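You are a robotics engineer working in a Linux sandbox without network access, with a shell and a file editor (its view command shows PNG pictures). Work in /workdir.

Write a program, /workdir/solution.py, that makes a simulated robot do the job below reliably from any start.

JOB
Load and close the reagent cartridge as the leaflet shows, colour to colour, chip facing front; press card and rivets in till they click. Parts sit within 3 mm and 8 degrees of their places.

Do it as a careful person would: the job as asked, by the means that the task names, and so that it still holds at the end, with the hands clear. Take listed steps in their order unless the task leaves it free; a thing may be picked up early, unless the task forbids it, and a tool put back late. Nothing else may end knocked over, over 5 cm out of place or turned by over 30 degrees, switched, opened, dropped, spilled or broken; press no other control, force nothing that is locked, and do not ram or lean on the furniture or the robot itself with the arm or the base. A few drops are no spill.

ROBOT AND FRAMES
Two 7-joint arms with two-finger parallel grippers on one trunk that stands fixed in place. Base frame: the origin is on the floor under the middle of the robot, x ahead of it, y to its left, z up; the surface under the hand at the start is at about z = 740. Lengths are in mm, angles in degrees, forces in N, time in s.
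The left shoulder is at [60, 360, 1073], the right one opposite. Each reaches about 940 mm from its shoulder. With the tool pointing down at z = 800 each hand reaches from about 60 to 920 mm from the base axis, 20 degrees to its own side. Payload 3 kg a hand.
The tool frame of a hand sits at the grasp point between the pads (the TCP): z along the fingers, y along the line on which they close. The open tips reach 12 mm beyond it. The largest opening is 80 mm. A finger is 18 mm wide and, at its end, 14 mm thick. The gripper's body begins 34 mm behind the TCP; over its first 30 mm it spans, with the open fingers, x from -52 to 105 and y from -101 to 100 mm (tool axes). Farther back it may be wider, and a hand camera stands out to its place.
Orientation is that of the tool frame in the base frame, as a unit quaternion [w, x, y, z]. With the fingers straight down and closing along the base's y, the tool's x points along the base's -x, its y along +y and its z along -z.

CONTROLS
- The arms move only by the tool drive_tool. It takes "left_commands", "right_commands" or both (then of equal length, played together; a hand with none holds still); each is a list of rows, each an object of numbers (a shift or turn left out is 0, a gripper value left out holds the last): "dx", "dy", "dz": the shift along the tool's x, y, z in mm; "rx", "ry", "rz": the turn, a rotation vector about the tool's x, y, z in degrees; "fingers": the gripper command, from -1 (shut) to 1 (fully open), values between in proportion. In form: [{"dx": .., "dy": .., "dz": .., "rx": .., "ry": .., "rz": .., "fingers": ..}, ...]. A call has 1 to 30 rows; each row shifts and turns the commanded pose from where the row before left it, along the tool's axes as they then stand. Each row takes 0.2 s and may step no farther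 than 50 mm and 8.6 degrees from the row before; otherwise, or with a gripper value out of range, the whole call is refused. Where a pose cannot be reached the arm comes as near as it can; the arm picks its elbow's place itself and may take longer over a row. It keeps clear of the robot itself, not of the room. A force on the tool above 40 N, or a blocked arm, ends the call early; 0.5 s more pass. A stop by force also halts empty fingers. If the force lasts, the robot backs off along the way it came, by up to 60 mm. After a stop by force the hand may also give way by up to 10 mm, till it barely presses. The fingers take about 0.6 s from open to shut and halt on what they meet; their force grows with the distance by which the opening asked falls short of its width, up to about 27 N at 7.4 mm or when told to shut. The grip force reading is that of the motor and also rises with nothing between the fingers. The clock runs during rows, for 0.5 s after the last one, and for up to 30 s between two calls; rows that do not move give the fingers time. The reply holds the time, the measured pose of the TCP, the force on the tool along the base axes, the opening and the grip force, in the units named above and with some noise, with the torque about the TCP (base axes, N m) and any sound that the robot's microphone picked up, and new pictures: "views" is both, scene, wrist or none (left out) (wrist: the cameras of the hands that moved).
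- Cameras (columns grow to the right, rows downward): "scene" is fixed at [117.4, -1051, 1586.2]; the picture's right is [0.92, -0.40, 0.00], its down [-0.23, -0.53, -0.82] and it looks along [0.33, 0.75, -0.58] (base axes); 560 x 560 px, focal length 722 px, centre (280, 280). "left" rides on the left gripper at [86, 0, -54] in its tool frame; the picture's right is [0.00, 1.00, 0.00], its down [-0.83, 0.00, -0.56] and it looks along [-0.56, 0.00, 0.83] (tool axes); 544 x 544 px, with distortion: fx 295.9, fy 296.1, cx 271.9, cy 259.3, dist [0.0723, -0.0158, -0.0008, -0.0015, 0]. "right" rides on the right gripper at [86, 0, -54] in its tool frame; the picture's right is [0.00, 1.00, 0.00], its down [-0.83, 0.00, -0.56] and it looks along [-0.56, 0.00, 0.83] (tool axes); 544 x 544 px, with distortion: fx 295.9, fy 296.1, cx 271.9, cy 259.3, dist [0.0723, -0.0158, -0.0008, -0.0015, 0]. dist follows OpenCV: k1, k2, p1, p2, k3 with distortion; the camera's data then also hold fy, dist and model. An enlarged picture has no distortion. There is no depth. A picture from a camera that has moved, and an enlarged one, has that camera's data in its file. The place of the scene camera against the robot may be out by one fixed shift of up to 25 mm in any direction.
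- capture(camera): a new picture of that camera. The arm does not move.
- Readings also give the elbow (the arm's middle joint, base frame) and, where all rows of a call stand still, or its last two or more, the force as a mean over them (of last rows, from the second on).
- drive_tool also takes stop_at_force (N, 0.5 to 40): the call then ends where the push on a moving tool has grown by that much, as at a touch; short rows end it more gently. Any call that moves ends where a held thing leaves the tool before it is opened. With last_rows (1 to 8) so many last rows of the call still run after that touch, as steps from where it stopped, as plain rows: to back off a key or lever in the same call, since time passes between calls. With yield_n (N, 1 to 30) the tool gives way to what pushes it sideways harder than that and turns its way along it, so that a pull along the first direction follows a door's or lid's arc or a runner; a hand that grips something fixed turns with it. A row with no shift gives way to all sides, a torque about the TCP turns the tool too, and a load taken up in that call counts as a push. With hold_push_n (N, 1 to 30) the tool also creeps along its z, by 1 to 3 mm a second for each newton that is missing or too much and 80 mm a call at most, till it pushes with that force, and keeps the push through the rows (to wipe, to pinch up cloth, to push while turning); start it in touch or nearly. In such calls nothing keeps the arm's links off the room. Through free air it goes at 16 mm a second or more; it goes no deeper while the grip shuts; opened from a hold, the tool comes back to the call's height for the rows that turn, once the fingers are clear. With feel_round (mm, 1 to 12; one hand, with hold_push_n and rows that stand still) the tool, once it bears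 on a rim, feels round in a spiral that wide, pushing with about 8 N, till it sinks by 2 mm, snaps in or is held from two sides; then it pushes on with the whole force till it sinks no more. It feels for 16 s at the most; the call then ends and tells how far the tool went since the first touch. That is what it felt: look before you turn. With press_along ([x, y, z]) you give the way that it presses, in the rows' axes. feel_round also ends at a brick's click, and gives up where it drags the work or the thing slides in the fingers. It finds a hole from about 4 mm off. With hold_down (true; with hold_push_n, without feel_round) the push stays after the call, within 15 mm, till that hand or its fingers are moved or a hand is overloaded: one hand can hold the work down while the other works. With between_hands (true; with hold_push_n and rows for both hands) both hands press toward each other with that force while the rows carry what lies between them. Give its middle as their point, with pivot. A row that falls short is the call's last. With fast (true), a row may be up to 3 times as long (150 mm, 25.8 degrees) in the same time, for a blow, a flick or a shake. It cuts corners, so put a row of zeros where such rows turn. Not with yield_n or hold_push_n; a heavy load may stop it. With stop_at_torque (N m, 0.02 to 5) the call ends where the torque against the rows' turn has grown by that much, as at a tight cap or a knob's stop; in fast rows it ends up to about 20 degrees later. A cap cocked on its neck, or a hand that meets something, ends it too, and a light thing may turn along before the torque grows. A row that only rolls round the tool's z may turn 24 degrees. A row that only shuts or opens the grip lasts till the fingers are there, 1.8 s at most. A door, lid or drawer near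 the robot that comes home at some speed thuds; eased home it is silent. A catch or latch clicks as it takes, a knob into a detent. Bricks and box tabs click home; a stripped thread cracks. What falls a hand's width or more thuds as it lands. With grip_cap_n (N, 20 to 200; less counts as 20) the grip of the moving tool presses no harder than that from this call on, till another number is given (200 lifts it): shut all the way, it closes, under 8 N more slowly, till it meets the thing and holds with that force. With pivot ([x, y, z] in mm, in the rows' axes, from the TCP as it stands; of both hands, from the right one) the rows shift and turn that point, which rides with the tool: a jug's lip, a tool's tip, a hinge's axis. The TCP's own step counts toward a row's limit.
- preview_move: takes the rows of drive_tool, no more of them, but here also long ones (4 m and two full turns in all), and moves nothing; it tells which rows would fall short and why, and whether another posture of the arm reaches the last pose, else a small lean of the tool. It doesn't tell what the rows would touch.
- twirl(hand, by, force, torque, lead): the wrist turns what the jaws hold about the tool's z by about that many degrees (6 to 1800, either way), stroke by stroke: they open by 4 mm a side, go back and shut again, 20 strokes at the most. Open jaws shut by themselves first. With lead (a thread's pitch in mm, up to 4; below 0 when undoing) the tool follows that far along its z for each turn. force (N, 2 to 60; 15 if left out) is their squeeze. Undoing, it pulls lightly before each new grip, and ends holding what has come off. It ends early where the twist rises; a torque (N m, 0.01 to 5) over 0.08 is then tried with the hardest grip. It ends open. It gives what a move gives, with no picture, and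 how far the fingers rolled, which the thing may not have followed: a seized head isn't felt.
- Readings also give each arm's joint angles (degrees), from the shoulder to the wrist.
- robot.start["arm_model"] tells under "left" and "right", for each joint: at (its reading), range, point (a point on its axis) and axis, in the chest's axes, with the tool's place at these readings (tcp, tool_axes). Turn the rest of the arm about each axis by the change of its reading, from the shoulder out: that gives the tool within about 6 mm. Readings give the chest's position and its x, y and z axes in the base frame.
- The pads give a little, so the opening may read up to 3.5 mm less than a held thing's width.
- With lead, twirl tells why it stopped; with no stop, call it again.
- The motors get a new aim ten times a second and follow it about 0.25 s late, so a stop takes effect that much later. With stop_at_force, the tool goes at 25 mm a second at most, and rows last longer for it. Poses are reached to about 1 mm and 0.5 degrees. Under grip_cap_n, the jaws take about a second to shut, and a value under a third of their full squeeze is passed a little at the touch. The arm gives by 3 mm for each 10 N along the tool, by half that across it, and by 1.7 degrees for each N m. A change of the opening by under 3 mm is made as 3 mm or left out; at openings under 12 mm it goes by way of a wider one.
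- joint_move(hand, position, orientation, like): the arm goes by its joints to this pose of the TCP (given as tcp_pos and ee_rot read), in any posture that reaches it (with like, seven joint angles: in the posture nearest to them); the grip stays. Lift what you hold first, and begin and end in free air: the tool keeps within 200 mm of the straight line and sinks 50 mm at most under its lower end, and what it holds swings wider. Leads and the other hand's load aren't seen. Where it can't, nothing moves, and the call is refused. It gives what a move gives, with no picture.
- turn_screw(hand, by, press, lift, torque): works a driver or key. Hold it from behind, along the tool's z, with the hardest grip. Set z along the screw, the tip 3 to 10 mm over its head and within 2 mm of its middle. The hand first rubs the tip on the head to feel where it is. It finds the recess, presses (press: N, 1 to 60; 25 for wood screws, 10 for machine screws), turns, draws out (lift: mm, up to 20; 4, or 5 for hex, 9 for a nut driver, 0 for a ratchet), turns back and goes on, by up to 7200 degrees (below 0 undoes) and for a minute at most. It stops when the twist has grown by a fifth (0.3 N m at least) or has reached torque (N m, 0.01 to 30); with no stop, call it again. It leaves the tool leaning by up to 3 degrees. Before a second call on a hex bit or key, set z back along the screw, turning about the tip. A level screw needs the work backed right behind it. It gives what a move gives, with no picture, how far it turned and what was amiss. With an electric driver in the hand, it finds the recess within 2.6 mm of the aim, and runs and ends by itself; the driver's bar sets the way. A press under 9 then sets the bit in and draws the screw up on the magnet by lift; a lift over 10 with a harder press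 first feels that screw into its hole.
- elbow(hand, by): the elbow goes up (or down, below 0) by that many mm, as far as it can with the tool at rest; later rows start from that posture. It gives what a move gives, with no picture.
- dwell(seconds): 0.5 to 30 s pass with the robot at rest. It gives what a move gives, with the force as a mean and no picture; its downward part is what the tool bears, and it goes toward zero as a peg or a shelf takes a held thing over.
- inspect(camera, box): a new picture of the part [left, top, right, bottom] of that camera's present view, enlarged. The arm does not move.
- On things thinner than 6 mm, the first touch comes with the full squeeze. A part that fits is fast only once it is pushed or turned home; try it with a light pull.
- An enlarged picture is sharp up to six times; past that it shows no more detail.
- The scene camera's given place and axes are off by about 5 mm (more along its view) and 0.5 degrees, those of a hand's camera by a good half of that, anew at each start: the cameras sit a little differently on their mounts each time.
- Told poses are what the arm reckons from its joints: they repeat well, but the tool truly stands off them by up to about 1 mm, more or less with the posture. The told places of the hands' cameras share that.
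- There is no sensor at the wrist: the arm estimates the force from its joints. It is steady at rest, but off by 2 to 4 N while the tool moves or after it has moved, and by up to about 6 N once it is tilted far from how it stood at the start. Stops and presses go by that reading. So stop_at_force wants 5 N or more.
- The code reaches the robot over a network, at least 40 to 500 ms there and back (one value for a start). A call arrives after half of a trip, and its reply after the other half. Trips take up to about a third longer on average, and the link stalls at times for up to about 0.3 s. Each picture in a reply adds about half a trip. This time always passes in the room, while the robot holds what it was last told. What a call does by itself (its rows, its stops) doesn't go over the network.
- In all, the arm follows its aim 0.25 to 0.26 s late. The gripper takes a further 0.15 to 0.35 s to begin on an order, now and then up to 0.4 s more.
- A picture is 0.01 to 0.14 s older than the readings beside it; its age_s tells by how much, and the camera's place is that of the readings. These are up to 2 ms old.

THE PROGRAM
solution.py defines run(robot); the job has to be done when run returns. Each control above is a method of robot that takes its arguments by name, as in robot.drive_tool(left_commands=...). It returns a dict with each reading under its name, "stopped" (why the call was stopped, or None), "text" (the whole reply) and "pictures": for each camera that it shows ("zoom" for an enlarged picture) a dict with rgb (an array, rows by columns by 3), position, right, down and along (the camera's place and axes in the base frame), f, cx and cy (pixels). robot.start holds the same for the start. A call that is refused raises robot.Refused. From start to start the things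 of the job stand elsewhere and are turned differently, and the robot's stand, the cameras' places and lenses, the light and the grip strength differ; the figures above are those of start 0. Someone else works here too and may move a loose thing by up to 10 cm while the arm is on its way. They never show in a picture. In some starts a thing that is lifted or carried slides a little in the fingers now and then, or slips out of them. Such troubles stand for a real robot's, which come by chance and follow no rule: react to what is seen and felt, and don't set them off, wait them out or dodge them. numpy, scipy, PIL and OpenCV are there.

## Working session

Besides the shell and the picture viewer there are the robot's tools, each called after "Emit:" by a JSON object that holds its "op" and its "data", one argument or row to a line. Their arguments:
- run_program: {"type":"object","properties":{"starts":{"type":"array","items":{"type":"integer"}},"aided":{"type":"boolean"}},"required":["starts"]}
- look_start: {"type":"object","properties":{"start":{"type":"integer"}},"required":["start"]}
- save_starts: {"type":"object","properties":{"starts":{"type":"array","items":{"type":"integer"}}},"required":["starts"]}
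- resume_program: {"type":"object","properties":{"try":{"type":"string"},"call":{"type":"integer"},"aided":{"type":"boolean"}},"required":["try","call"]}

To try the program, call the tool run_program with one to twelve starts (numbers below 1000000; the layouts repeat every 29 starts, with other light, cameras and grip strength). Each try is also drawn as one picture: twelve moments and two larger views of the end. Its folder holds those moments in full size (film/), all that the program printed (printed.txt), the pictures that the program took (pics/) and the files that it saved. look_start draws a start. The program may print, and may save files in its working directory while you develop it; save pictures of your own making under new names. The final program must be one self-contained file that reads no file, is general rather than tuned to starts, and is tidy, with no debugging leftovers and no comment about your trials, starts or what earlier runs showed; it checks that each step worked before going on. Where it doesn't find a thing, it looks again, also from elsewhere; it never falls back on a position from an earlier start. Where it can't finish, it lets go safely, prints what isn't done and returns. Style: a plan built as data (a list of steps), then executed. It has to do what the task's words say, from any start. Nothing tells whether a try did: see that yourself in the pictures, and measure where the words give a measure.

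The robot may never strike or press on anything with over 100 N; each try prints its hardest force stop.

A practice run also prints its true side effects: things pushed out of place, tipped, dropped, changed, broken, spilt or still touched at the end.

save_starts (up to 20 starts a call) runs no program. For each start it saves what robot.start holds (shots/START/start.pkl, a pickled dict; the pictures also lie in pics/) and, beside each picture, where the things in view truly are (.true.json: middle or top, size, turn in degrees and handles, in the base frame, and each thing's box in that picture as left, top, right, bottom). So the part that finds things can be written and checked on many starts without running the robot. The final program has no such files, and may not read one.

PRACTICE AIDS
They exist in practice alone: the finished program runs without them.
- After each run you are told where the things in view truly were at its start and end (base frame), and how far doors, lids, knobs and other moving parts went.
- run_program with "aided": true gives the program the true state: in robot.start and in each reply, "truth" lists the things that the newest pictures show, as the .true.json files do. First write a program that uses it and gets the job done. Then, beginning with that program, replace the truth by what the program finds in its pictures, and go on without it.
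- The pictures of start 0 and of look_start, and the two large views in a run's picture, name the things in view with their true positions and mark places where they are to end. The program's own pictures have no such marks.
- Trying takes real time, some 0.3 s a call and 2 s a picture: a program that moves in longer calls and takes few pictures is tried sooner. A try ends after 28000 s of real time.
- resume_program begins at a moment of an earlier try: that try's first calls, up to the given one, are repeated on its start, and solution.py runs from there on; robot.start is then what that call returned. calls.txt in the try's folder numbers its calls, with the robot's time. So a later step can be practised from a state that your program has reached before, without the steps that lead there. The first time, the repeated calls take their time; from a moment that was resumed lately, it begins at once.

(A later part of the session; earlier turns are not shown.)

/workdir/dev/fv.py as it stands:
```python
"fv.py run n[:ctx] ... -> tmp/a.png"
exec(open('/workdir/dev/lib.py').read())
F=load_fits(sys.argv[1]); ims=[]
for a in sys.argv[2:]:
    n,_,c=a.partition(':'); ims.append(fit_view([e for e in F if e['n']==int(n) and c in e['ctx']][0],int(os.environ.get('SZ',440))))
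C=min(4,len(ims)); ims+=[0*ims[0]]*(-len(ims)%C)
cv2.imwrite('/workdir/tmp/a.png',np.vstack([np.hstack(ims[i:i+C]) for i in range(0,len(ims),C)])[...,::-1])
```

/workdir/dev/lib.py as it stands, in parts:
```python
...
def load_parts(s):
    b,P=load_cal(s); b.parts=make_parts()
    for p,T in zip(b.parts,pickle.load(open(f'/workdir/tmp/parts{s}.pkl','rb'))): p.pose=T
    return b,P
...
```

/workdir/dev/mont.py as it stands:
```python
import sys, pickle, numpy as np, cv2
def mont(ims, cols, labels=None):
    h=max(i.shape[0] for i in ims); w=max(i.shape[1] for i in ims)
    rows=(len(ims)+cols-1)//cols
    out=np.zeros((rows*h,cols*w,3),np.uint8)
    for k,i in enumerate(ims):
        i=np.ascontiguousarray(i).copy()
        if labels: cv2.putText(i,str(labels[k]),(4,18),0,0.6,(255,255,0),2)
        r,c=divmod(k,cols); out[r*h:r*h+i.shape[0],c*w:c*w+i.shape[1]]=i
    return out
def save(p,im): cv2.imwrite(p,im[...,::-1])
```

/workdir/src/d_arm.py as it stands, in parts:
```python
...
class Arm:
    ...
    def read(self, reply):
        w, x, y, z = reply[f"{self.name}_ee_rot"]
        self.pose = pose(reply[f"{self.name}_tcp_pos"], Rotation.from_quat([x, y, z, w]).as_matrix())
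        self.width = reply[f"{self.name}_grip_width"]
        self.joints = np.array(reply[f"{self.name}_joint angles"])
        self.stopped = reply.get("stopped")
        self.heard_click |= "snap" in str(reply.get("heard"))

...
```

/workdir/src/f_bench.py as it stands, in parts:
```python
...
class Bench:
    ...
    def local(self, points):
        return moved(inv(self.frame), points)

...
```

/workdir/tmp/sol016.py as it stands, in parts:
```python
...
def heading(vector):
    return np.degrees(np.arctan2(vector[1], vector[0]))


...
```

```bash
cd /workdir && cat tests/trace.py dev/sub.py dev/tr.sh; cat dev/plan.py; sed -n 1,80p dev/lib.py; ls runs* | head -60; df -h . | tail -1
```

```text
# dev tail: logs calls into trace.txt and fits into fits.pkl
import pickle as _pk, time as _t, functools as _ft
_LOG=open('trace.txt','w'); _FITS=open('fits.pkl','wb'); _S={'b':None,'n':0,'t0':_t.time(),'ctx':[]}
np.set_printoptions(precision=1,suppress=True,linewidth=200)
def _log(*a): print('%4d'%_S['n'],*a,file=_LOG,flush=True)
def _loc(T):
    b=_S['b']; return 'None' if T is None else '%s t%.1f'%(b.local(T[:3,3]),angle(T[:3,2],UP))
def _safe(f,*a,**k):
    try: f(*a,**k)
    except Exception as e: _log('HOOK ERROR',repr(e))
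def _wrap(name,after=None,before=None):
    f=globals()[name]
    @_ft.wraps(f)
    def g(*a,**k):
        if before: _safe(before,*a,**k)
        _S['ctx'].append(name)
        try: r=f(*a,**k)
        except Trouble as e: _log(name,'TROUBLE',e); raise
        finally: _S['ctx'].pop()
        if after: _safe(after,r,*a,**k)
        return r
    globals()[name]=g
_B=Bench.__init__
def _init(s,robot,parts):
    class R:
        def __getattr__(_,k):
            v=getattr(robot,k)
            if k in ('start','Refused'): return v
            def call(**kw):
                _S['n']+=1
                if k=='joint_move':
                    a=s.arms[kw['hand']=='right']; _log('   unwind',a.name,a.joints.round().astype(int),np.round(kw['like']).astype(int))
                try: r=v(**kw)
                except robot.Refused as e: _log('REFUSED',k,e); raise
                if r.get('stopped') or r.get('heard') or 'hold_push_n' in kw:
                    h='left' if 'left_commands' in kw or kw.get('hand')=='left' else 'right'
                    _log('   .',_S['ctx'][-1:],{x:kw[x] for x in ('hold_push_n','feel_round') if x in kw},s.local(r[h+'_tcp_pos']) if s.frame is not None else '','F',r[h+'_force'],'w',r[h+'_grip_width'],r.get('heard') or '',(r.get('stopped') or '').split('): ')[-1][:40])
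                return r
            return call
    _B(s,R(),parts); _S['b']=s
Bench.__init__=_init
def _pp(p): return dict(rgb=cv2.imencode('.jpg',p.rgb,[1,95])[1],told=p.told,f=p.f,middle=p.middle,cam=p.camera,tool=p.tool,opening=p.opening,arm=p.arm.name)
_names={id(v):k for k,v in list(globals().items()) if isinstance(v,Shape)}
def _afit(r,shape,guess,pictures,prior,others=(),*a,**k):
    c=_S['ctx'][-1] if _S['ctx'] else ''
    if c in ('spot_check','measure_grip','measure_seat','inspect_seats'):
        d=pose_change(guess,r.pose,k['pivot'] if 'pivot' in k else shape.centre); A=pictures[0].tool[:3,:3] if c=='measure_grip' else _S['b'].frame[:3,:3]
        if c=='measure_grip': _S.setdefault('q',[]).append('%.2f'%r.quality); _S['best']=r
        if c=='measure_grip' and len(_S['q'])>1: return
        if c=='measure_grip': pass
        elif c!='inspect_seats' or r.quality<.6: _log('   fit',c,_names[id(shape)],'shown %.2f q %.2f'%(r.shown.sum(),r.found@r.shown/(r.shown.sum()+1e-6)),d[:3]@A,np.degrees(d[3:])@A)
        if c!='inspect_seats' or shape is CARTRIDGE: _pk.dump(dict(n=_S['n'],ctx=c,shape=_names[id(shape)],guess=guess,pose=r.pose,pics=[_pp(p) for p in pictures],others=[(o.corners,o.axes) for o in others if norm(o.centre-guess[:3,3])<o.radius+150],frame=_S['b'].frame),_FITS); _FITS.flush()
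_wrap('fit',_afit)
def _amg(r,m,pic):
    d=np.zeros(6) if r is None else pose_change(inv(m.grip.tool),inv(r),moved(m.grip.tool,(0,0,3))); _log('   grip',m.part.name.split()[-1],'NONE' if r is None else '',d[:3],np.degrees(d[3:]),'q',*_S.pop('q'))
_wrap('measure_grip',_amg)
for _n in ('spot_check','measure_seat','pick','aim','push_in','recover','search','review','scan'): _wrap(_n)
_wrap('calibrate',lambda r,arm,shape,*a:_log('calibrate',arm.name,_names[id(shape)],'%.2f'%r[1],r[0][:3,3],'%.2f'%heading(r[0][:,0]),arm.correction[:3,3]))
_wrap('find_leaflet',lambda r,*a:_log('leaflet',_loc(r)))
def _bfp(b,pics,levels): _S['miss']=[p for p in b.parts if p.pose is None]
_wrap('find_parts',lambda r,b,pics,levels:_log('find_parts',len(pics),'pics;',[(p.name,_loc(p.pose)) for p in _S['miss'] if len(_S['miss'])<6 or p.pose is None],'doubt',[p.name for p in r]),_bfp)
_wrap('examine',lambda r,*a,**k:_S['ctx'][-1:]==['make_sure'] and _log('   sure',[(round(x.evidence),round(x.quality,2)) for x in r]))
_wrap('make_sure'); _wrap('plan_onward',lambda r,b,p,st,*a,**k:len(st)==1 and r and _S['ctx'][-1:]==['carry_out'] and _log('   replan','c%.1f'%r.cost,'SEAT' if r.seats else _loc(r.goal)))
_tl=lambda m,T:round(angle(-(T@m.grip.tool)[:3,2],UP))
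_wrap('carry_out',None,lambda b,m:_log('MOVE',m.part.name,m.arm.name,'c%.1f'%m.cost,'grip',m.part.kind.grips.index(m.grip),'tilt',_tl(m,m.start),_tl(m,m.goal),'from',_loc(m.start),'SEAT' if m.seats else 'to '+_loc(m.goal),'(%ds)'%(_t.time()-_S['t0'])))
_wrap('drag',None,lambda b,m:_log('DRAG',m.part.name,m.arm.name,'c%.1f'%m.cost,_loc(m.start),_loc(m.goal)))
_wrap('lower',lambda r,b,m:_log('   lower',r,'err',(m.arm.pose[:3,3]-(m.goal@m.held)[:3,3])@b.frame[:3,:3],'w',m.arm.width))
_wrap('let_go',lambda r,b,m:m.seats and _log('   misfit',b.misfit(m.part)))
_wrap('press_home',lambda r,b,p:_log('   misfit',b.misfit(p),p.clicked),lambda b,p:_log('PRESS',p.name))
_wrap('inspect_seats',lambda r,b,ps:_log('inspect',' '.join(str(b.misfit(p)) for p in ps)))
def sub(f,a,b):
    f='/workdir/src/'+f if '/' not in f else f
    s=open(f).read(); assert s.count(a)==1,(f,a,s.count(a)); open(f,'w').write(s.replace(a,b))
def swap(f,start,end,new):
    "replace from the text start up to (not including) the text end; end None = to the end of the file"
    f='/workdir/src/'+f; s=open(f).read(); assert s.count(start)==1,(f,start,s.count(start)); i=s.index(start); j=len(s) if end is None else s.index(end,i+1)
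    open(f,'w').write(s[:i]+new+s[j:])
#!/bin/bash
# tr.sh run from to [pattern]
awk -v a=$2 -v b=$3 '$1>=a && $1<=b' /workdir/runs/$1/trace.txt | grep -v "carry_out TROUBLE" | grep "${4:-.}" | sed 's/  */ /g; s/\[ /[/g; s/ \]/]/g; s/\([0-9][0-9]\)\.[0-9]*/\1/g; s/ ([0-9]*s)//; s/hold_push_n/push/; s/the force on the tool changed by as much/touch/'"; s/'//g" | cut -c1-${W:-150}
exec(open('/workdir/dev/lib.py').read())
from multiprocessing import Pool
cv2.setNumThreads(1)
def desc(g):
    z=g.tool[:3,2]; return 'w%d l%d p%.1f'%(g.width,round(angle(-z,UP)),g.penalty)
def job(s):
    b,P=load_parts(s); t=time.time(); msg=[]
    for group in (b.parts[:3],b.parts[3:7],b.parts[7:11],b.parts[11:13],b.parts[13:14],b.parts[14:]):
        for n in range(12):
            left=[p for p in group if p.pose is not None and not b.is_seated(p)]
            if not left: break
            try: m=next_move(b,left)
            except Trouble as e: msg.append('!!'+str(e)); break
            for a in b.arms: a.parked=a is not m.arm
            if m.drags or m.cost>9.5 or m.seats and (m.cost>5 or m.part.kind is not RIVETS and m.grip is not m.part.kind.grips[0] and m.part.kind.symmetry!=360):
                tl=lambda T:round(angle(-(T@m.grip.tool)[:3,2],UP))
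                msg.append('%s %s c%.1f %s t%d>%d %s'%(m.part.name,m.arm.name[0],m.cost,desc(m.grip),tl(m.start),tl(m.goal),'' if m.seats else b.local(m.goal[:3,3]).round()[:2]))
            m.part.pose=b.frame@m.part.seat if m.seats else m.goal
            if not m.seats and -.5<m.goal[2,2]<-.1: m.part.pose=pose(m.goal[:3,3]*[1,1,0]+[0,0,748 if MAT.clearance(b.local(m.goal[:3,3])*[1,1,0]-[0,0,50])<0 else 740])@turn('z',heading(m.goal[:3,2])+180)@resting(m.part.shape,ON_SIDE)
        else: msg.append('!!loop')
    return '%d (%ds) '%(s,time.time()-t)+'; '.join(msg)
S=list(map(int,sys.argv[1:])) or [0,1,2,4,5,8,11,14,16,18,20,23,28]
with Pool(2) as pool:
    for r in pool.imap(job,S): print(r,flush=True)
"exec the src files into this namespace, with offline helpers"
import sys,glob,pickle,time,os,json
sys.path.insert(0,'/workdir/dev')
from mont import mont,save
for _f in sorted(glob.glob('/workdir/src/*.py')): exec(compile(open(_f).read(),_f,'exec'))
np.set_printoptions(precision=2,suppress=True,linewidth=170)
class FakeRobot:
    class Refused(Exception): pass
    def __init__(s,start): s.start=start
def start_of(n): return FakeRobot(pickle.load(open(f'/workdir/shots/{n}/start.pkl','rb')))
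def show(pic,items=(),k=1,gamma=.7,flip=True):
    im=(255*(pic.rgb/255.)**gamma).astype('u1')
    if k!=1: im=cv2.resize(im,None,fx=k,fy=k,interpolation=cv2.INTER_CUBIC)
    for it in items:
        pts,col=it if isinstance(it,tuple) else (it,(255,0,0))
        for q in (pic.project(pts)[0]+.5)*k-.5:
            if abs(q).max()<1e4: cv2.circle(im,(int(round(q[0]*16)),int(round(q[1]*16))),16,col,-1,cv2.LINE_AA,4)
    return np.ascontiguousarray(im[::-1,::-1]) if flip else im
def load_log(s):
    "bench + pictures of the newest collect run of that start"
    f=sorted(glob.glob(f'/workdir/runs/*_start{s}/log.pkl'))[-1]; D=pickle.load(open(f,'rb'))
    b=Bench(FakeRobot(D['start']),[]); b.frame=D['frame']; P={}
    for e in D['log']:
        a=[a for a in b.arms if a.name==e['arm']][0]; a.width=e['width']
        p=Picture(e['data'],a); p.truth=e['truth']; P.setdefault(e['tag'],[]).append(p)
    return b,P
def load_cal(s):
    b,P=load_log(s); b.frame,b.leaflet,C=pickle.load(open(f'/workdir/tmp/cal{s}.pkl','rb'))
    for a,c in zip(b.arms,C): a.correction=c
    return b,P
def truths(b,P):
    T={}
    for k in P:
        for p in P[k]:
            tr=p.truth
            if isinstance(tr,dict): tr=tr.get('things',tr)
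            for t in tr or []:
                if 'centre' in t and 'shirt' not in t['name']: T[(t['name'],tuple(np.round(np.array(t['centre'])/3)))]=t
    return list(T.values())
def crops(pics,c,r=45,items=(),n=6,size=300,others=()):
    out=[]
    for p in pics:
        if not p.shows(np.array(c,float),10): continue
        q,sc=p.project(np.array(c,float)); k=size/(2*r*sc); M=np.array([[k,0,size/2-k*q[0]],[0,k,size/2-k*q[1]]])
        im=cv2.warpAffine((255*(p.rgb/255.)**.65).astype('u1'),M,(size,size),flags=cv2.INTER_CUBIC)
        for sh,T in items:
            for x in p.project(p.outline(sh,T,list(others))[0])[0]@M[:,:2].T+M[:,2]: cv2.circle(im,(int(x[0]*16),int(x[1]*16)),13,(255,0,0),-1,cv2.LINE_AA,4)
        out.append(im[::-1,::-1])
    return (out+[np.zeros((size,size,3),'u1')]*n)[:n]
def plan_view(b,pics,k=1.3):
    "ortho mosaic of the bench with the believed parts"
    us,vs=np.arange(-520,520,1/k),np.arange(170,-300,-1/k); pts=moved(b.frame,np.stack(np.meshgrid(us,vs,[0.]),-1)[:,:,0]); im=np.zeros(pts.shape,'u1'); best=np.full(pts.shape[:2],1e9)
    for p in pics:
        d=norm(pts-p.eye,axis=2)+1e9*~p.shows(pts); m=d<best; best[m]=d[m]; im[m]=sample((255*(p.rgb/255.)**.65).astype('u1'),p.project(pts)[0])[m]
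    for p in b.parts:
        if p.pose is None: continue
        for s in p.shape.at(p.pose):
            q=(b.local(s.corners)[:,:2]*[1,-1]+[520,170])*k; cv2.polylines(im,[cv2.convexHull(q.astype('i4'))],True,(255,0,0),1)
    return im
def load_parts(s):
    b,P=load_cal(s); b.parts=make_parts()
    for p,T in zip(b.parts,pickle.load(open(f'/workdir/tmp/parts{s}.pkl','rb'))): p.pose=T
    return b,P
def load_fits(run):
    d=glob.glob(f'/workdir/runs/{run}')[0]; out=[]
    with open(d+'/fits.pkl','rb') as f:
        while True:
            try: out.append(pickle.load(f))
            except EOFError: break
    return out
def repic(q):
    p=Picture.__new__(Picture); p.rgb=cv2.imdecode(q['rgb'],1); p.arm=None; p.told=q['cam']; p.f=q['f']; p.middle=q['middle']; p.size=np.array(p.rgb.shape[1::-1]); p.tool=q['tool']; p.opening=q['opening']; p.fingers=fingers(p.tool,p.opening); return p
def fit_view(e,size=480,k=0):
    p=repic(e['pics'][k]); sh=globals()[e['shape']]; oth=[Solid(c,None,a) for c,a in e['others']]
    im=show(p,[(p.outline(sh,e['pose'],oth)[0],(255,0,0))],k=size/p.size[0]); cv2.putText(im,'%d %s'%(e['n'],e['ctx']),(4,16),0,.5,(255,255,0),1); return im
003_start0
004_start0
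005_start0
006_start0
007_start0
008_start0
009_start0
010_start0
011_start0
012_start0
013_start1
013_start11
013_start14
013_start16
013_start18
013_start2
013_start20
013_start23
013_start28
013_start4
013_start5
013_start8
014_start0
015_start0
015_start1
015_start10
015_start11
015_start2
015_start3
015_start4
015_start5
015_start6
015_start7
015_start8
015_start9
016_start0
016_start1
016_start14
016_start2
017_start14
018_start14
019_start14
020_start14
021_start14
022_start14
023_start1
023_start11
023_start14
023_start16
023_start18
023_start20
023_start28
023_start4
023_start5
023_start8
/dev/vda        252G  3.0G   79G   4% /
```

```bash
cd /workdir && for s in 1 4 5 8 11 14 16 18 20 28; do echo "== $s"; grep -v "^Done" runs/023_start$s/printed.txt | sort | uniq -c | sort -rn | head -6 | cut -c1-170; done
```

```text
== 1
      1 Trying again: a move was stopped in row 15 (left hand): the held thing left the tool.
      1 Trying again: a move was stopped in row 12 (right hand): the held thing left the tool.
== 4
== 5
     12 Trying again: no grip fits on the front left rivet.
      1 Trying again: the fingers met something on their way to the front left rivet.
      1 Trying again: a move was stopped in row 20 (left hand): the held thing left the tool.
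      1 Stopped: the front left rivet is not in its seat. Not done: press in the rivets; check the cover and the rivets; take the hands away.
== 8
      2 Trying again: a move was stopped in row 11 (right hand): the held thing left the tool.
      1 Trying again: the teal tank does not show where it should be.
== 11
      3 Trying again: the right hand cannot reach its place.
== 14
== 16
     15 Trying again: no grip fits on the black tank.
      1 Trying again: a move was stopped in row 4 (left hand): the held thing left the tool.
      1 Stopped: the black tank is not in its seat. Not done: load the tanks; load the back row of vials; load the front row of vials; press in the card and load the tube
== 18
      5 Trying again: the chip card has shifted.
      1 Trying again: the fingers are 0 mm apart where the chip card should be between them.
      1 Trying again: a move was stopped in row 8 (left hand): the held thing left the tool.
      1 Stopped: the chip card is not in its seat. Not done: press in the card and load the tube; check the load; put on the cover; press in the rivets; check the cover a
== 20
      1 Trying again: the chip card did not go where it should.
== 28
      3 Trying again: the right hand cannot reach its place.
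      1 Trying again: the fingers are 0 mm apart where the teal tank should be between them.
      1 Trying again: a move was stopped in row 3 (right hand): the held thing left the tool.
      1 Trying again: a move was stopped in row 1 (right hand): the held thing left the tool.
      1 Stopped: the black tank is not in its seat. Not done: load the tanks; load the back row of vials; load the front row of vials; press in the card and load the tube
```

View /workdir/start0/pics/000_scene.png

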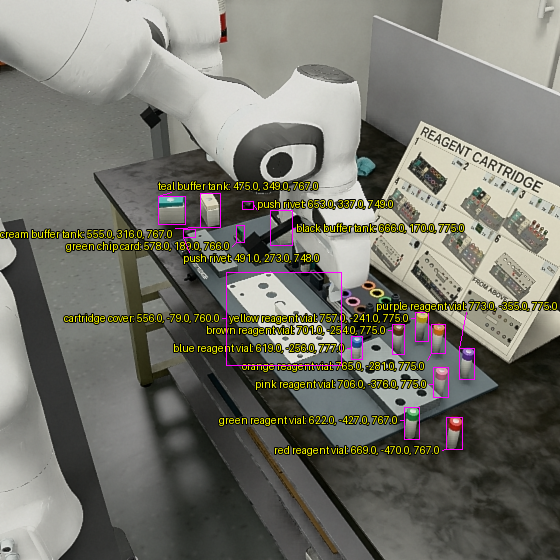

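```bash
cd /workdir; for s in 1 5 8 16 18 28; do echo "== $s"; grep -n "left the tool" runs/023_start$s/trace.txt | grep -v TROUBLE | cut -d: -f1 | while read n; do awk -v n=$n 'NR<n && /MOVE/{m=$0} NR==n{print m; print} NR>n && /find_parts/{print; exit}' runs/023_start$s/trace.txt | sed 's/  */ /g' | cut -c1-150; done; done
```

```text
== 1
 488 MOVE front right rivet left c2.0 grip 4 tilt 20 70 from [ -60.2 -168. 8.3] t89.5 SEAT (1784s)
 496 . ['aim'] {} [ 26.2 -137.6 112.3] F [-1.3, -0.4, 0.6] w 0.0 the held thing left the tool; the comman
 501 find_parts 2 pics; [('front right rivet', '[ -64. -205.4 9. ] t90.0')] doubt []
 501 MOVE front right rivet right c2.2 grip 4 tilt 20 70 from [ -64. -205.4 8.4] t90.0 SEAT (1824s)
 510 . ['aim'] {} [ -3.6 -156.1 94.1] F [-0.2, 1.6, 0.3] w 0.3 the held thing left the tool; the comman
 515 find_parts 2 pics; [('front right rivet', '[ 111.2 -143.7 9.1] t89.8')] doubt []
== 5
 369 MOVE front right rivet left c3.4 grip 4 tilt 20 70 from [-226.3 -201.8 8.4] t89.9 SEAT (1251s)
 377 . ['aim'] {} [116.9 -74.3 111.5] F [-2.8, -0.4, -1.9] w 0.0 thud the held thing left the tool; the comman
 382 find_parts 2 pics; [('front right rivet', '[ 55.1 -116. 7.8] t89.9')] doubt []
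== 8
 100 MOVE black tank right c0.8 grip 0 tilt 11 0 from [-289.4 97.1 -2.1] t11.2 SEAT (338s)
 108 . ['aim'] {} [-97.9 28.2 131.4] F [-1.6, 1.1, 0.3] w 47.9 the held thing left the tool; the comman
 116 find_parts 2 pics; [('black tank', 'None')] doubt []
 201 MOVE yellow vial right c0.6 grip 0 tilt 0 0 from [204. 53.3 0. ] t0.1 SEAT (728s)
 209 . ['aim'] {} [137.4 40.2 131.3] F [-0.4, -0.3, 0.3] w 1.7 the held thing left the tool; the comman
 217 find_parts 2 pics; [('yellow vial', '[153.8 43.8 0.2] t0.1')] doubt []
== 16
 96 MOVE black tank left c3.9 grip 1 tilt 20 20 from [-283.8 127.2 -8. ] t0.0 SEAT (391s)
 109 . ['aim'] {} [-299.9 129.3 145.6] F [-1.3, -0.5, 1.8] w 49.9 thud the held thing left the tool; the comman
 118 find_parts 1 pics; [('black tank', 'None')] doubt []
== 18
 248 MOVE chip card left c0.9 grip 0 tilt 0 0 from [-265.4 -95.2 -0. ] t0.4 SEAT (872s)
 257 . ['aim'] {} [-140.6 -63.3 111.7] F [-0.3, 0.1, 0.7] w 0.0 the held thing left the tool; the comman
 262 find_parts 2 pics; [('chip card', '[-94. 19.6 63.8] t89.0')] doubt ['chip card']
== 28
 150 MOVE teal tank right c1.3 grip 0 tilt 0 0 from [-387.1 -85.8 -7.8] t0.4 SEAT (548s)
 158 . ['aim'] {} [-386.7 -86.6 131.6] F [0.7, -0.3, -0.7] w 42.6 the held thing left the tool; the comman
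 166 find_parts 2 pics; [('teal tank', '[-390.6 -91.5 -8.6] t0.2')] doubt []
 181 MOVE black tank right c0.8 grip 0 tilt 0 0 from [-209.2 78.5 0. ] t0.1 SEAT (646s)
 189 . ['aim'] {} [-208.7 78.1 81. ] F [-0.3, -1.8, 0.0] w 36.1 the held thing left the tool; the comman
 197 find_parts 2 pics; [('black tank', '[-208.4 88.9 5. ] t89.8')] doubt []
```

```bash
cd /workdir && ls runs/023_start11 | head; grep -n "cannot reach" runs/023_start11/trace.txt runs/023_start28/trace.txt | cut -c1-120 | head; sed -n 1,3p runs/023_start11/calls.txt | cut -c1-300; grep -c . runs/023_start11/calls.txt; grep -i -m5 "short" runs/023_start11/calls.txt | cut -c1-400
```

```text
calls.txt
film
film.png
fits.pkl
pics
printed.txt
solution.py
trace.txt
runs/023_start11/trace.txt:123: 340 aim TROUBLE the right hand cannot reach its place
runs/023_start11/trace.txt:124: 340 carry_out TROUBLE the right hand cannot reach its place
runs/023_start11/trace.txt:130: 386 aim TROUBLE the right hand cannot reach its place
runs/023_start11/trace.txt:131: 386 carry_out TROUBLE the right hand cannot reach its place
runs/023_start11/trace.txt:137: 432 aim TROUBLE the right hand cannot reach its place
runs/023_start11/trace.txt:138: 432 carry_out TROUBLE the right hand cannot reach its place
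runs/023_start28/trace.txt:66: 288 pick TROUBLE the right hand cannot reach its place
runs/023_start28/trace.txt:67: 288 carry_out TROUBLE the right hand cannot reach its place
runs/023_start28/trace.txt:75: 316 pick TROUBLE the right hand cannot reach its place
runs/023_start28/trace.txt:76: 316 carry_out TROUBLE the right hand cannot reach its place
1 3.7 s drive_tool
2 4.9 s drive_tool
3 5.3 s inspect
707
```

```bash
cd /workdir && bash dev/tr.sh 023_start11 322 470 | head -24; echo; bash dev/tr.sh 023_start28 197 320 "MOVE\|TROUBLE\|unwind\|find_parts" | head -14; cat > tmp/t.py <<'E'
exec(open('/workdir/dev/lib.py').read())
for s in (11,28,16,0):
    b,P=load_parts(s); print(s,b.frame[:3,3],heading(b.frame[:,0]), b.local(b.leaflet[:3,3]))
a=b.arms[1]; print(a.limits); print(a.joint_points); print(a.joint_axes)
E
OMP_NUM_THREADS=1 python3 tmp/t.py
```

```text
 323 . [push_in] {push: 16} [121 -27 90] F [-3.0, 1.5, 17] w 0.0 
 324 . [push_in] {push: 24} [121 -27 89] F [-6.0, 3.3, 25] w 0.0 snap 
 328 fit spot_check RIVET shown 0.93 q 0.93 [0.4 0.4 0.] [-0.1 0.1 0.]
 328 misfit [0.8 0. 0.7] True
 328 MOVE back right rivet right c3.6 grip 3 tilt 31 60 from [-193 -232 0.9] t91 SEAT
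 334 fit spot_check RIVET shown 1.00 q 0.60 [-1.1 1.1 0.3] [-0. -0. -0.8]
 340 aim TROUBLE the right hand cannot reach its place
 342 . [recover] {} [-193 -254 8.1] F [0.2, 0.2, 2.2] w 16 touch
 352 find_parts 0 pics; [(back right rivet, None)] doubt []
 374 find_parts 6 pics; [(back right rivet, [-195 -232 -2.8] t89)] doubt []
 374 MOVE back right rivet right c4.3 grip 3 tilt 29 60 from [-195 -232 0.3] t89 SEAT
 380 fit spot_check RIVET shown 1.00 q 0.59 [0.9 0.6 0.3] [0.4 0.1 -0.7]
 386 aim TROUBLE the right hand cannot reach its place
 388 . [recover] {} [-192 -255 8.9] F [-0.6, -0.9, 2.3] w 16 touch
 398 find_parts 0 pics; [(back right rivet, None)] doubt []
 420 find_parts 6 pics; [(back right rivet, [-193 -232 -0.3] t88)] doubt []
 420 MOVE back right rivet right c5.7 grip 3 tilt 29 60 from [-193 -232 0.2] t88 SEAT
 426 fit spot_check RIVET shown 1.00 q 0.55 [-0.5 1.1 0.3] [0.5 0. -0.1]
 432 aim TROUBLE the right hand cannot reach its place
 434 . [recover] {} [-192 -254 9.7] F [-1.3, 0.8, 1.6] w 16 touch
 444 find_parts 0 pics; [(back right rivet, None)] doubt []
 466 find_parts 6 pics; [(back right rivet, None)] doubt []

 197 find_parts 2 pics; [(black tank, [-208 88 5.] t89)] doubt []
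 197 MOVE cream tank right c0.8 grip 0 tilt 8 0 from [-365 -13 -3.5] t8.4 SEAT
 214 MOVE black tank right c21 grip 14 tilt 0 0 from [-208 88 6.1] t89 to [-438 19 5.9] t90
 231 find_parts 2 pics; [(black tank, [-438 18 5.7] t90)] doubt []
 231 MOVE black tank right c21 grip 12 tilt 20 20 from [-438 18 6.2] t90 to [382 39 6.1] t90
 246 find_parts 0 pics; [(black tank, None)] doubt []
 256 find_parts 3 pics; [(black tank, [381 39 5.4] t89)] doubt []
 256 MOVE black tank right c21 grip 12 tilt 20 20 from [381 39 6.] t89 to [382 39 6.1] t90
 270 find_parts 0 pics; [(black tank, None)] doubt []
 280 find_parts 2 pics; [(black tank, [381 40 5.] t88)] doubt [black tank]
 284 MOVE black tank right c21 grip 12 tilt 20 20 from [382 40 6.] t89 to [382 39 6.1] t90
 288 pick TROUBLE the right hand cannot reach its place
 289 MOVE black tank right c21 grip 12 tilt 20 20 from [382 40 6.] t89 to [382 39 6.1] t90
 303 find_parts 0 pics; [(black tank, None)] doubt []
11 [693.9  168.53 748.07] -92.21083624582292 [ 12.19 180.81  -7.84]
28 [ 670.41 -438.41  747.77] -89.18954498421216 [ 32.55 167.28  -7.52]
16 [ 667.49 -209.65  748.14] -96.09029256898879 [ 54.61 144.58  -7.29]
0 [697.17 -66.09 747.97] -84.40371491689065 [ 94.03 124.21  -7.46]
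[[-164.  -99. -164.    6. -164.  -33. -209.]
 [ 164.   99.  164.  174.  164.  179.  119.]]
[[  59.8 -360.1 1073.1]
 [  59.8 -360.1 1073.1]
 [  -9.9 -360.  1381.3]
 [  70.3 -353.2 1399.5]
 [ 419.  -328.5 1220.4]
 [ 419.  -328.5 1220.4]
 [ 506.8 -322.8 1113.4]]
[[ 0.    0.    1.  ]
 [ 0.    1.    0.  ]
 [-0.22  0.    0.98]
 [-0.08  1.   -0.02]
 [ 0.77  0.05 -0.63]
 [-0.07  1.    0.  ]
 [-0.    0.   -1.  ]]
```

```bash
cd /workdir && sed -n 333,353p runs/023_start11/calls.txt | tr '\n' ';'; cp solution.py tmp/solution_023.py; cat > solution.py <<'E'
def run(robot):
    print(robot.start["text"][:1500])
    raise SystemExit
E
```

```text
333 761.6 s drive_tool;334 762.0 s inspect;335 763.2 s drive_tool;336 766.8 s drive_tool;337 768.5 s drive_tool;338 769.9 s drive_tool;339 771.9 s drive_tool;340 773.4 s drive_tool;341 776.0 s drive_tool;342 780.0 s drive_tool;343 781.5 s drive_tool;344 783.0 s drive_tool;345 784.6 s drive_tool;346 785.7 s drive_tool;347 787.1 s drive_tool;348 788.3 s drive_tool;349 789.6 s drive_tool;350 790.6 s drive_tool;351 791.9 s drive_tool;352 792.9 s drive_tool;353 794.1 s drive_tool;
```

Emit:
{"op": "resume_program", "data": {
  "try": "023_start11",
  "call": 339
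}}

```text
start 11: the program ran to its end; ended at 772 s after 0 calls; force stops 0; side effects: reagents rivet3 is still touched; picture: runs/024_start11/film.png
truly, at the start (base frame, mm): red reagent vial middle [577.0, -215.0, 767.0], turned 2.0 degrees; orange reagent vial middle [686.0, -46.0, 775.0], turned -37.0 degrees; yellow reagent vial middle [633.0, -12.0, 777.0], turned -92.0 degrees; green reagent vial middle [671.0, -81.0, 775.0], turned 107.0 degrees; blue reagent vial middle [771.0, 34.0, 775.0], turned 123.0 degrees; purple reagent vial middle [680.0, -190.0, 767.0], turned -178.0 degrees; pink reagent vial middle [657.0, -225.0, 767.0], turned 51.0 degrees; brown reagent vial middle [725.0, -15.0, 775.0], turned 132.0 degrees; teal buffer tank middle [770.0, 408.0, 775.0], turned -72.0 degrees; black buffer tank middle [838.0, 491.0, 767.0], turned -129.0 degrees; cream buffer tank middle [626.0, 589.0, 767.0], turned -160.0 degrees; white pooled library tube middle [606.0, 352.0, 772.0], turned -92.0 degrees; cartridge cover middle [552.0, 174.0, 760.0], turned -92.0 degrees; green chip card middle [609.0, 437.0, 766.0], turned -92.0 degrees; push rivet middle [531.0, 553.0, 749.0], turned 3.0 degrees; push rivet middle [571.0, 427.0, 756.0], turned 83.0 degrees
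truly, at the end (base frame, mm): red reagent vial middle [721.0, 155.0, 780.0], turned 138.0 degrees; yellow reagent vial middle [719.0, 98.0, 780.0], turned -152.0 degrees; blue reagent vial middle [668.0, 157.0, 780.0], turned -163.0 degrees; purple reagent vial middle [667.0, 129.0, 780.0], turned -109.0 degrees; brown reagent vial middle [665.0, 73.0, 780.0], turned -145.0 degrees; teal buffer tank middle [712.0, 262.0, 780.0], turned -92.0 degrees; black buffer tank middle [711.0, 227.0, 780.0], turned -92.0 degrees; cream buffer tank middle [710.0, 193.0, 780.0], turned 88.0 degrees; white pooled library tube middle [662.0, 257.0, 785.0], turned -47.0 degrees; cartridge cover middle [695.0, 168.0, 821.0], turned -92.0 degrees; green chip card middle [658.0, 211.0, 786.0], turned -92.0 degrees; push rivet middle [662.0, 48.0, 813.0], turned -151.0 degrees; push rivet middle [573.0, 428.0, 757.0], turned 25.0 degrees; push rivet middle [485.0, 294.0, 757.0], turned 2.0 degrees; push rivet middle [455.0, 369.0, 850.0], turned -76.0 degrees; reagent cartridge kit board middle [624.0, 171.0, 754.0], turned -92.0 degrees
clock: 771.9
left_tcp_pos: [468.5, 779.4, 1021.8]
left_ee_rot: [-0.002, 0.168, 0.986, -0.002]
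left_force: [0.5, -0.9, 1.2]
left_wrist_torque: [0.03, 0.08, -0.04]
left_grip_width: 0.0
left_gripper_force: 0.5
left_joint angles: [-29.8, 9.7, -16.6, 114.1, 3.2, 57.0, -67.3]
left_elbow: [161.9, 446.0, 1371.1]
right_tcp_pos: [448.9, 368.8, 859.7]
right_ee_rot: [0.101, -0.011, 0.995, 0.002]
right_force: [0.1, 0.7, 0.2]
right_wrist_torque: [-0.11, -0.08, -0.03]
right_grip_width: 16.0
right_gripper_force: 20.5
right_joint angles: [64.3, 75.3, -0.7, 29.5, -10.2, 70.1, 65.9]
right_elbow: [202.9, -66.0, 1073.1]
right hand out of reach, approached as far as the arm can: row 6 (row 6: the arm is stretched; short by 2.0 mm and 4.0 degrees)
right joints allow a turn about the tool's z of: [50.0, -280.0]
chest position: [-0.3, 0.2, 1072.9]
chest axes: [[1.0, 0.0, 0.0], [0.0, 1.0, 0.0], [0.0, 0.0, 1.0]]
```

```bash
cd /workdir && cp tmp/solution_023.py solution.py; bash dev/tr.sh 023_start5 400 520 | grep -v "push_in\|no grip" | tail -9; n=$(grep "fit spot_check" runs/023_start5/trace.txt | tail -1 | awk '{print $1}'); OMP_NUM_THREADS=1 python3 dev/fv.py 023_start5 $n; ls runs/023_start5/pics | tail -3
```

```text
 464 PRESS front right rivet
 467 fit spot_check RIVET shown 0.94 q 0.98 [-0.6 -0.1 0.1] [-0.7 0.3 0.1]
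 475 fit spot_check RIVET shown 0.94 q 0.97 [-0.3 0.9 0.] [-0.2 0. -0.1]
 475 misfit [1.3 0. 0.9] True
 475 MOVE front left rivet right c9.8 grip 22 tilt 0 0 from [-209 -205 8.5] t90 to [67 -149 8.5] t90
 479 fit spot_check RIVET shown 0.79 q 0.96 [0.6 1.8 0.] [0. -0.1 0.]
 481 . [pick] {} [-196 -205 29] F [-2.4, -1.2, 0.6] w 30 touch
 481 pick TROUBLE the fingers met something on their way to the front left rivet
 486 find_parts 2 pics; [(front left rivet, [-209 -204 8.9] t90)] doubt []
534_zoom.png
536_zoom.json
536_zoom.png
```

View /workdir/tmp/a.png

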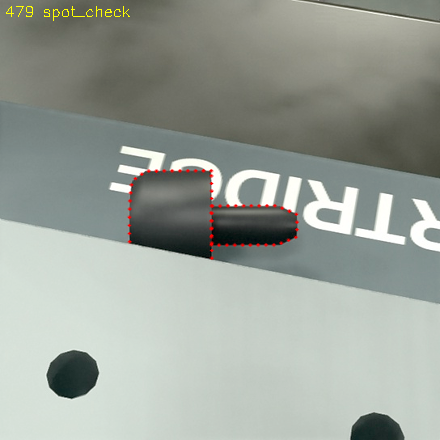

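```bash
cd /workdir && cat src/g_setup.py; grep "calibrate\|inspect_seats CARTRIDGE" runs/023_start5/trace.txt | cut -c1-140; bash dev/tr.sh 023_start8 108 200 "MOVE\|TROUBLE\|find_parts\|misfit\|sure" | head -14
```

```text
# ---------------------------------------------------------------- finding the cartridge and the leaflet

def chroma(rgb):
    """The colour apart from its brightness: about 1 long where it is vivid."""
    rgb = np.asarray(rgb, "f4")
    mean = rgb.mean(-1, keepdims=True)
    colour = (rgb - mean) / (mean + 30)
    return colour / np.hypot(norm(colour, axis=-1, keepdims=True), 0.25)


def match_rings(picture):
    """Where the eight colour rings fit the picture best: how well (about 0.7 if they are there), and the pose."""
    cell, middle = 2.0, np.array([54.0, 0.0, WELL_TOP])
    height = TABLE_HEIGHT + MAT_THICKNESS + WELL_TOP
    plane = np.stack(np.meshgrid(np.arange(300, 1100, cell), np.arange(-800, 800, cell), [height]), -1)[:, :, 0]
    colours = chroma(sample(picture.rgb, picture.project(plane)[0])) * picture.shows(plane)[..., None]
    colours -= cv2.blur(colours, (41, 41))
    best = (0.0, None)
    for yaw in range(-135, -44, 3):
        stencil = np.zeros((81, 81, 3), "f4")
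        for colour, well in WELLS.items():
            centre = moved(turn("z", yaw), [*well, WELL_TOP] - middle)[:2] / cell + 40
            cv2.circle(stencil, np.rint(centre).astype(int).tolist(), 5, chroma(RING_COLOURS[colour]).tolist(), 3)
        scores = cv2.matchTemplate(colours.astype("f4"), stencil, cv2.TM_CCORR) / (stencil ** 2).sum()
        row, column = np.unravel_index(scores.argmax(), scores.shape)
        if scores[row, column] > best[0]:
            best = scores[row, column], pose(plane[row + 40, column + 40]) @ turn("z", yaw) @ shift(*-middle)
    return best


def find_cartridge(bench, pictures):
    """The cartridge's rough pose, from where the hands stand or else from further places along the table."""
    score, frame = max(map(match_rings, pictures), key=lambda match: match[0])
    for x, y in itertools.product((560, 680), (-200, 150, -500, 450)):
        if score < 0.42:
            score, frame = match_rings(bench.look(np.array([x, y, TABLE_HEIGHT + 60]), 400, distance=380))
    if score < 0.42:
        raise Trouble("the cartridge is nowhere to be seen")
    return frame


def calibrate(arm, shape, frame, views, pads):
    """Fit the way the camera sits on the hand to a picture of the pads and views of a shape near that pose.

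    Gives the shape's pose and the share of the edges that agree with it.
    """
    starts = [frame @ shift(u, v) @ turn("z", yaw) for u, v, yaw in itertools.product((-8, 0, 8), (-8, 0, 8), (-1, 1))]
    singles = [max((fit(shape, start, [view], spread([9, 9, 5], [0.4, 0.4, 3]), reaches=(7, 4, 2, 1), slack=0.01)
                    for start in starts), key=lambda single: single.quality).pose for view in views]
    frame, count = singles[0], 12 + 3 * len(views)
    total = np.r_[np.zeros(12), np.ravel([single[:3, 3] - frame[:3, 3] for single in singles])]
    total[2] = frame[2, 3] - TABLE_HEIGHT - MAT_THICKNESS
    frame = pose(frame[:3, 3]) @ turn("z", heading(frame[:3, 0]))
    information = np.eye(count) / 0.4 ** 2
    information[:6, :6], information[6:12, 6:12] = spread([30, 30, 1], [0.1, 0.1, 5]), spread([4] * 3, [0.4] * 3)
    for reach in (3, 2.5, 2, 1.5, 1, 0.6):
        pieces = []
        for index, picture in enumerate(views + [pads] * (reach <= 2)):
            if picture is not pads:
                drift = slice(12 + 3 * index, 15 + 3 * index)
                points, normals, _ = picture.outline(shape, shift(*total[drift]) @ frame, [])
                rows = np.zeros((len(points), count))
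                rows[:, :3] = rows[:, drift] = normals
                rows[:, 3:6] = np.cross(points - frame[:3, 3], normals)
            else:
                sides = [PAD.outline(picture.tool @ matrix, picture.eye) for matrix in finger_poses(picture.opening)]
                points, normals, _ = map(np.concatenate, zip(*sides))
                rows = np.zeros((len(points), count))
            axes = picture.camera[:3, :3]
            rows[:, 6:12] = -np.c_[normals @ axes, np.cross(points - picture.eye, normals) @ axes]
            pieces.append((rows, *picture.find_edges(points, normals, reach)))
        rows, offsets, clear = map(np.concatenate, zip(*pieces))
        tolerance = 0.15 + reach / 8
        change = robust_solve(rows, offsets, clear, tolerance, information, -information @ total)
        frame, total = nudged(frame, change[:6], frame[:3, 3]), total + change
        arm.correction = arm.correction @ nudged(np.eye(4), change[6:12], np.zeros(3))
    return frame, float(np.mean(clear * np.exp(-0.5 * ((rows @ change - offsets) / tolerance) ** 2)))


def find_leaflet(bench, pictures):
    """The leaflet's pose: where its lower rim is brightest against what lies around it. None if it is not seen."""
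    rim = np.array([(x, 0, 0, -1) for x in range(-200, 201, 20)]
                   + [(211.5 * side, z, side, 0) for side in (-1, 1) for z in range(20, 160, 15)], float)
    sides = [moved(turn("x", -30), np.insert(rim[:, :2] + step * rim[:, 2:], 1, 0, axis=1)) for step in (-9, 9)]
    places = itertools.product(range(-250, 251, 12), range(88, 260, 7), range(-24, 25, 3))
    poses = np.array([bench.frame @ shift(u, v, -MAT_THICKNESS) @ turn("z", yaw) for u, v, yaw in places])
    inside, outside = (carried(poses, points) for points in sides)
    contrast, views = np.zeros((2, *inside.shape[:2]))
    for picture in pictures:
        if picture.shows(inside[::50]).any():
            grey = cv2.blur(picture.tones.mean(2), (5, 5))
            light, dark = (sample(grey, picture.project(points)[0]) for points in (inside, outside))
            seen = picture.shows(inside) & picture.shows(outside)
            contrast += seen * np.clip((light - dark) / 70, -0.3, 1)
            views += seen
    scores = (contrast / (views + 0.5)).mean(1)
    if scores.max() > 0.2:
        prior = spread([15, 15, 0.5], [0.1, 0.1, 3])
        return fit(LEAFLET, poses[scores.argmax()], pictures, prior, reaches=(12, 6, 3), slack=1, pivot=np.zeros(3)).pose
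    return None


def calibrate_arm(bench, arm):
    """Learn how the arm's camera sits, on the cartridge or else on the rack at its side; gives the pictures."""
    arm.set_opening(50)
    arm.drive(None, None)
    pads = arm.picture(arm.pose[:3, 3], 48)
    arm.set_opening(80)
    rack = (-245, -150, 16) if arm.name == "left" else (245, -75, 20)
    for shape, middle, swing in ((CARTRIDGE, (0, 0, 40), 80), (CARTRIDGE, (0, 0, 40), 55), (FIXTURES, rack, 70)):
        views = []
        for roll in (0, -swing, swing):
            with suppress(Trouble):
                views.append(bench.look(bench.point(*middle), 140, roll, arm=arm))
                if shape is CARTRIDGE and not bench.hands and len(views) == 1:
                    score, frame = match_rings(views[0])
                    bench.frame = frame if score > 0.42 else bench.frame
        if len(views) == 3:
            arm.correction = np.eye(4)
            frame, agreement = calibrate(arm, shape, bench.frame, views, pads)
            if agreement > 0.65:
                if not bench.hands:
                    bench.frame = frame
                arm.frame = frame if shape is CARTRIDGE else bench.frame
                bench.hands.append(arm)
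                return views
    return []


def set_up(bench):
    """Find the cartridge and the leaflet, and fit the hands' cameras."""
    pictures = [Picture(bench.robot.start["pictures"][arm.name], arm) for arm in bench.arms]
    bench.frame = find_cartridge(bench, pictures)
    bench.leaflet = bench.frame @ shift(0, 90, -MAT_THICKNESS)
    bench.hands = []
    for arm in sorted(bench.arms, key=lambda arm: norm(arm.shoulder - bench.frame[:3, 3])):
        pictures += calibrate_arm(bench, arm)
    if not bench.hands:
        raise Trouble("the cartridge does not show clearly in the hands' cameras")
    bench.album = pictures
  11 calibrate right CARTRIDGE 0.92 [707.2 -39.5 748.3] -92.94 [ 1.4  3.5 -8.3]
  22 calibrate left CARTRIDGE 0.95 [707.4 -38.7 747.4] -92.94 [1.5 0.1 1.9]
 108 aim TROUBLE a move was stopped in row 11 (right hand): the held thing left the tool
 116 find_parts 2 pics; [(black tank, None)] doubt []
 132 find_parts 10 pics; [(black tank, [-158 54 -1.2] t0.2)] doubt []
 132 MOVE black tank right c1.3 grip 0 tilt 0 0 from [-158 54 0.1] t0.2 SEAT
 141 fit measure_seat CARTRIDGE shown 0.07 q 0.97 [0.3 0. -0.1] [0. -0. -0.1]
 147 misfit [0.4 -0.5 1.]
 147 MOVE cream tank right c0.8 grip 0 tilt 0 0 from [-397 41 -7.9] t0.3 SEAT
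 158 fit measure_seat CARTRIDGE shown 0.30 q 0.97 [0.5 0.4 -0.1] [0. 0. 0.1]
 164 misfit [0.9 0.1 0.7]
 164 MOVE red vial right c0.6 grip 0 tilt 0 0 from [280 -125 0.] t0.1 SEAT
 173 fit measure_seat CARTRIDGE shown 0.51 q 0.90 [-0.6 0.6 -0.1] [0. -0. 0.1]
 180 fit measure_seat CARTRIDGE shown 0.47 q 0.91 [0.8 -1.4 -0.1] [0. -0. 0.1]
 186 misfit [1.5 0.7 0.4]
 186 MOVE orange vial right c0.6 grip 0 tilt 0 0 from [161 -14 0.] t0.0 SEAT
```

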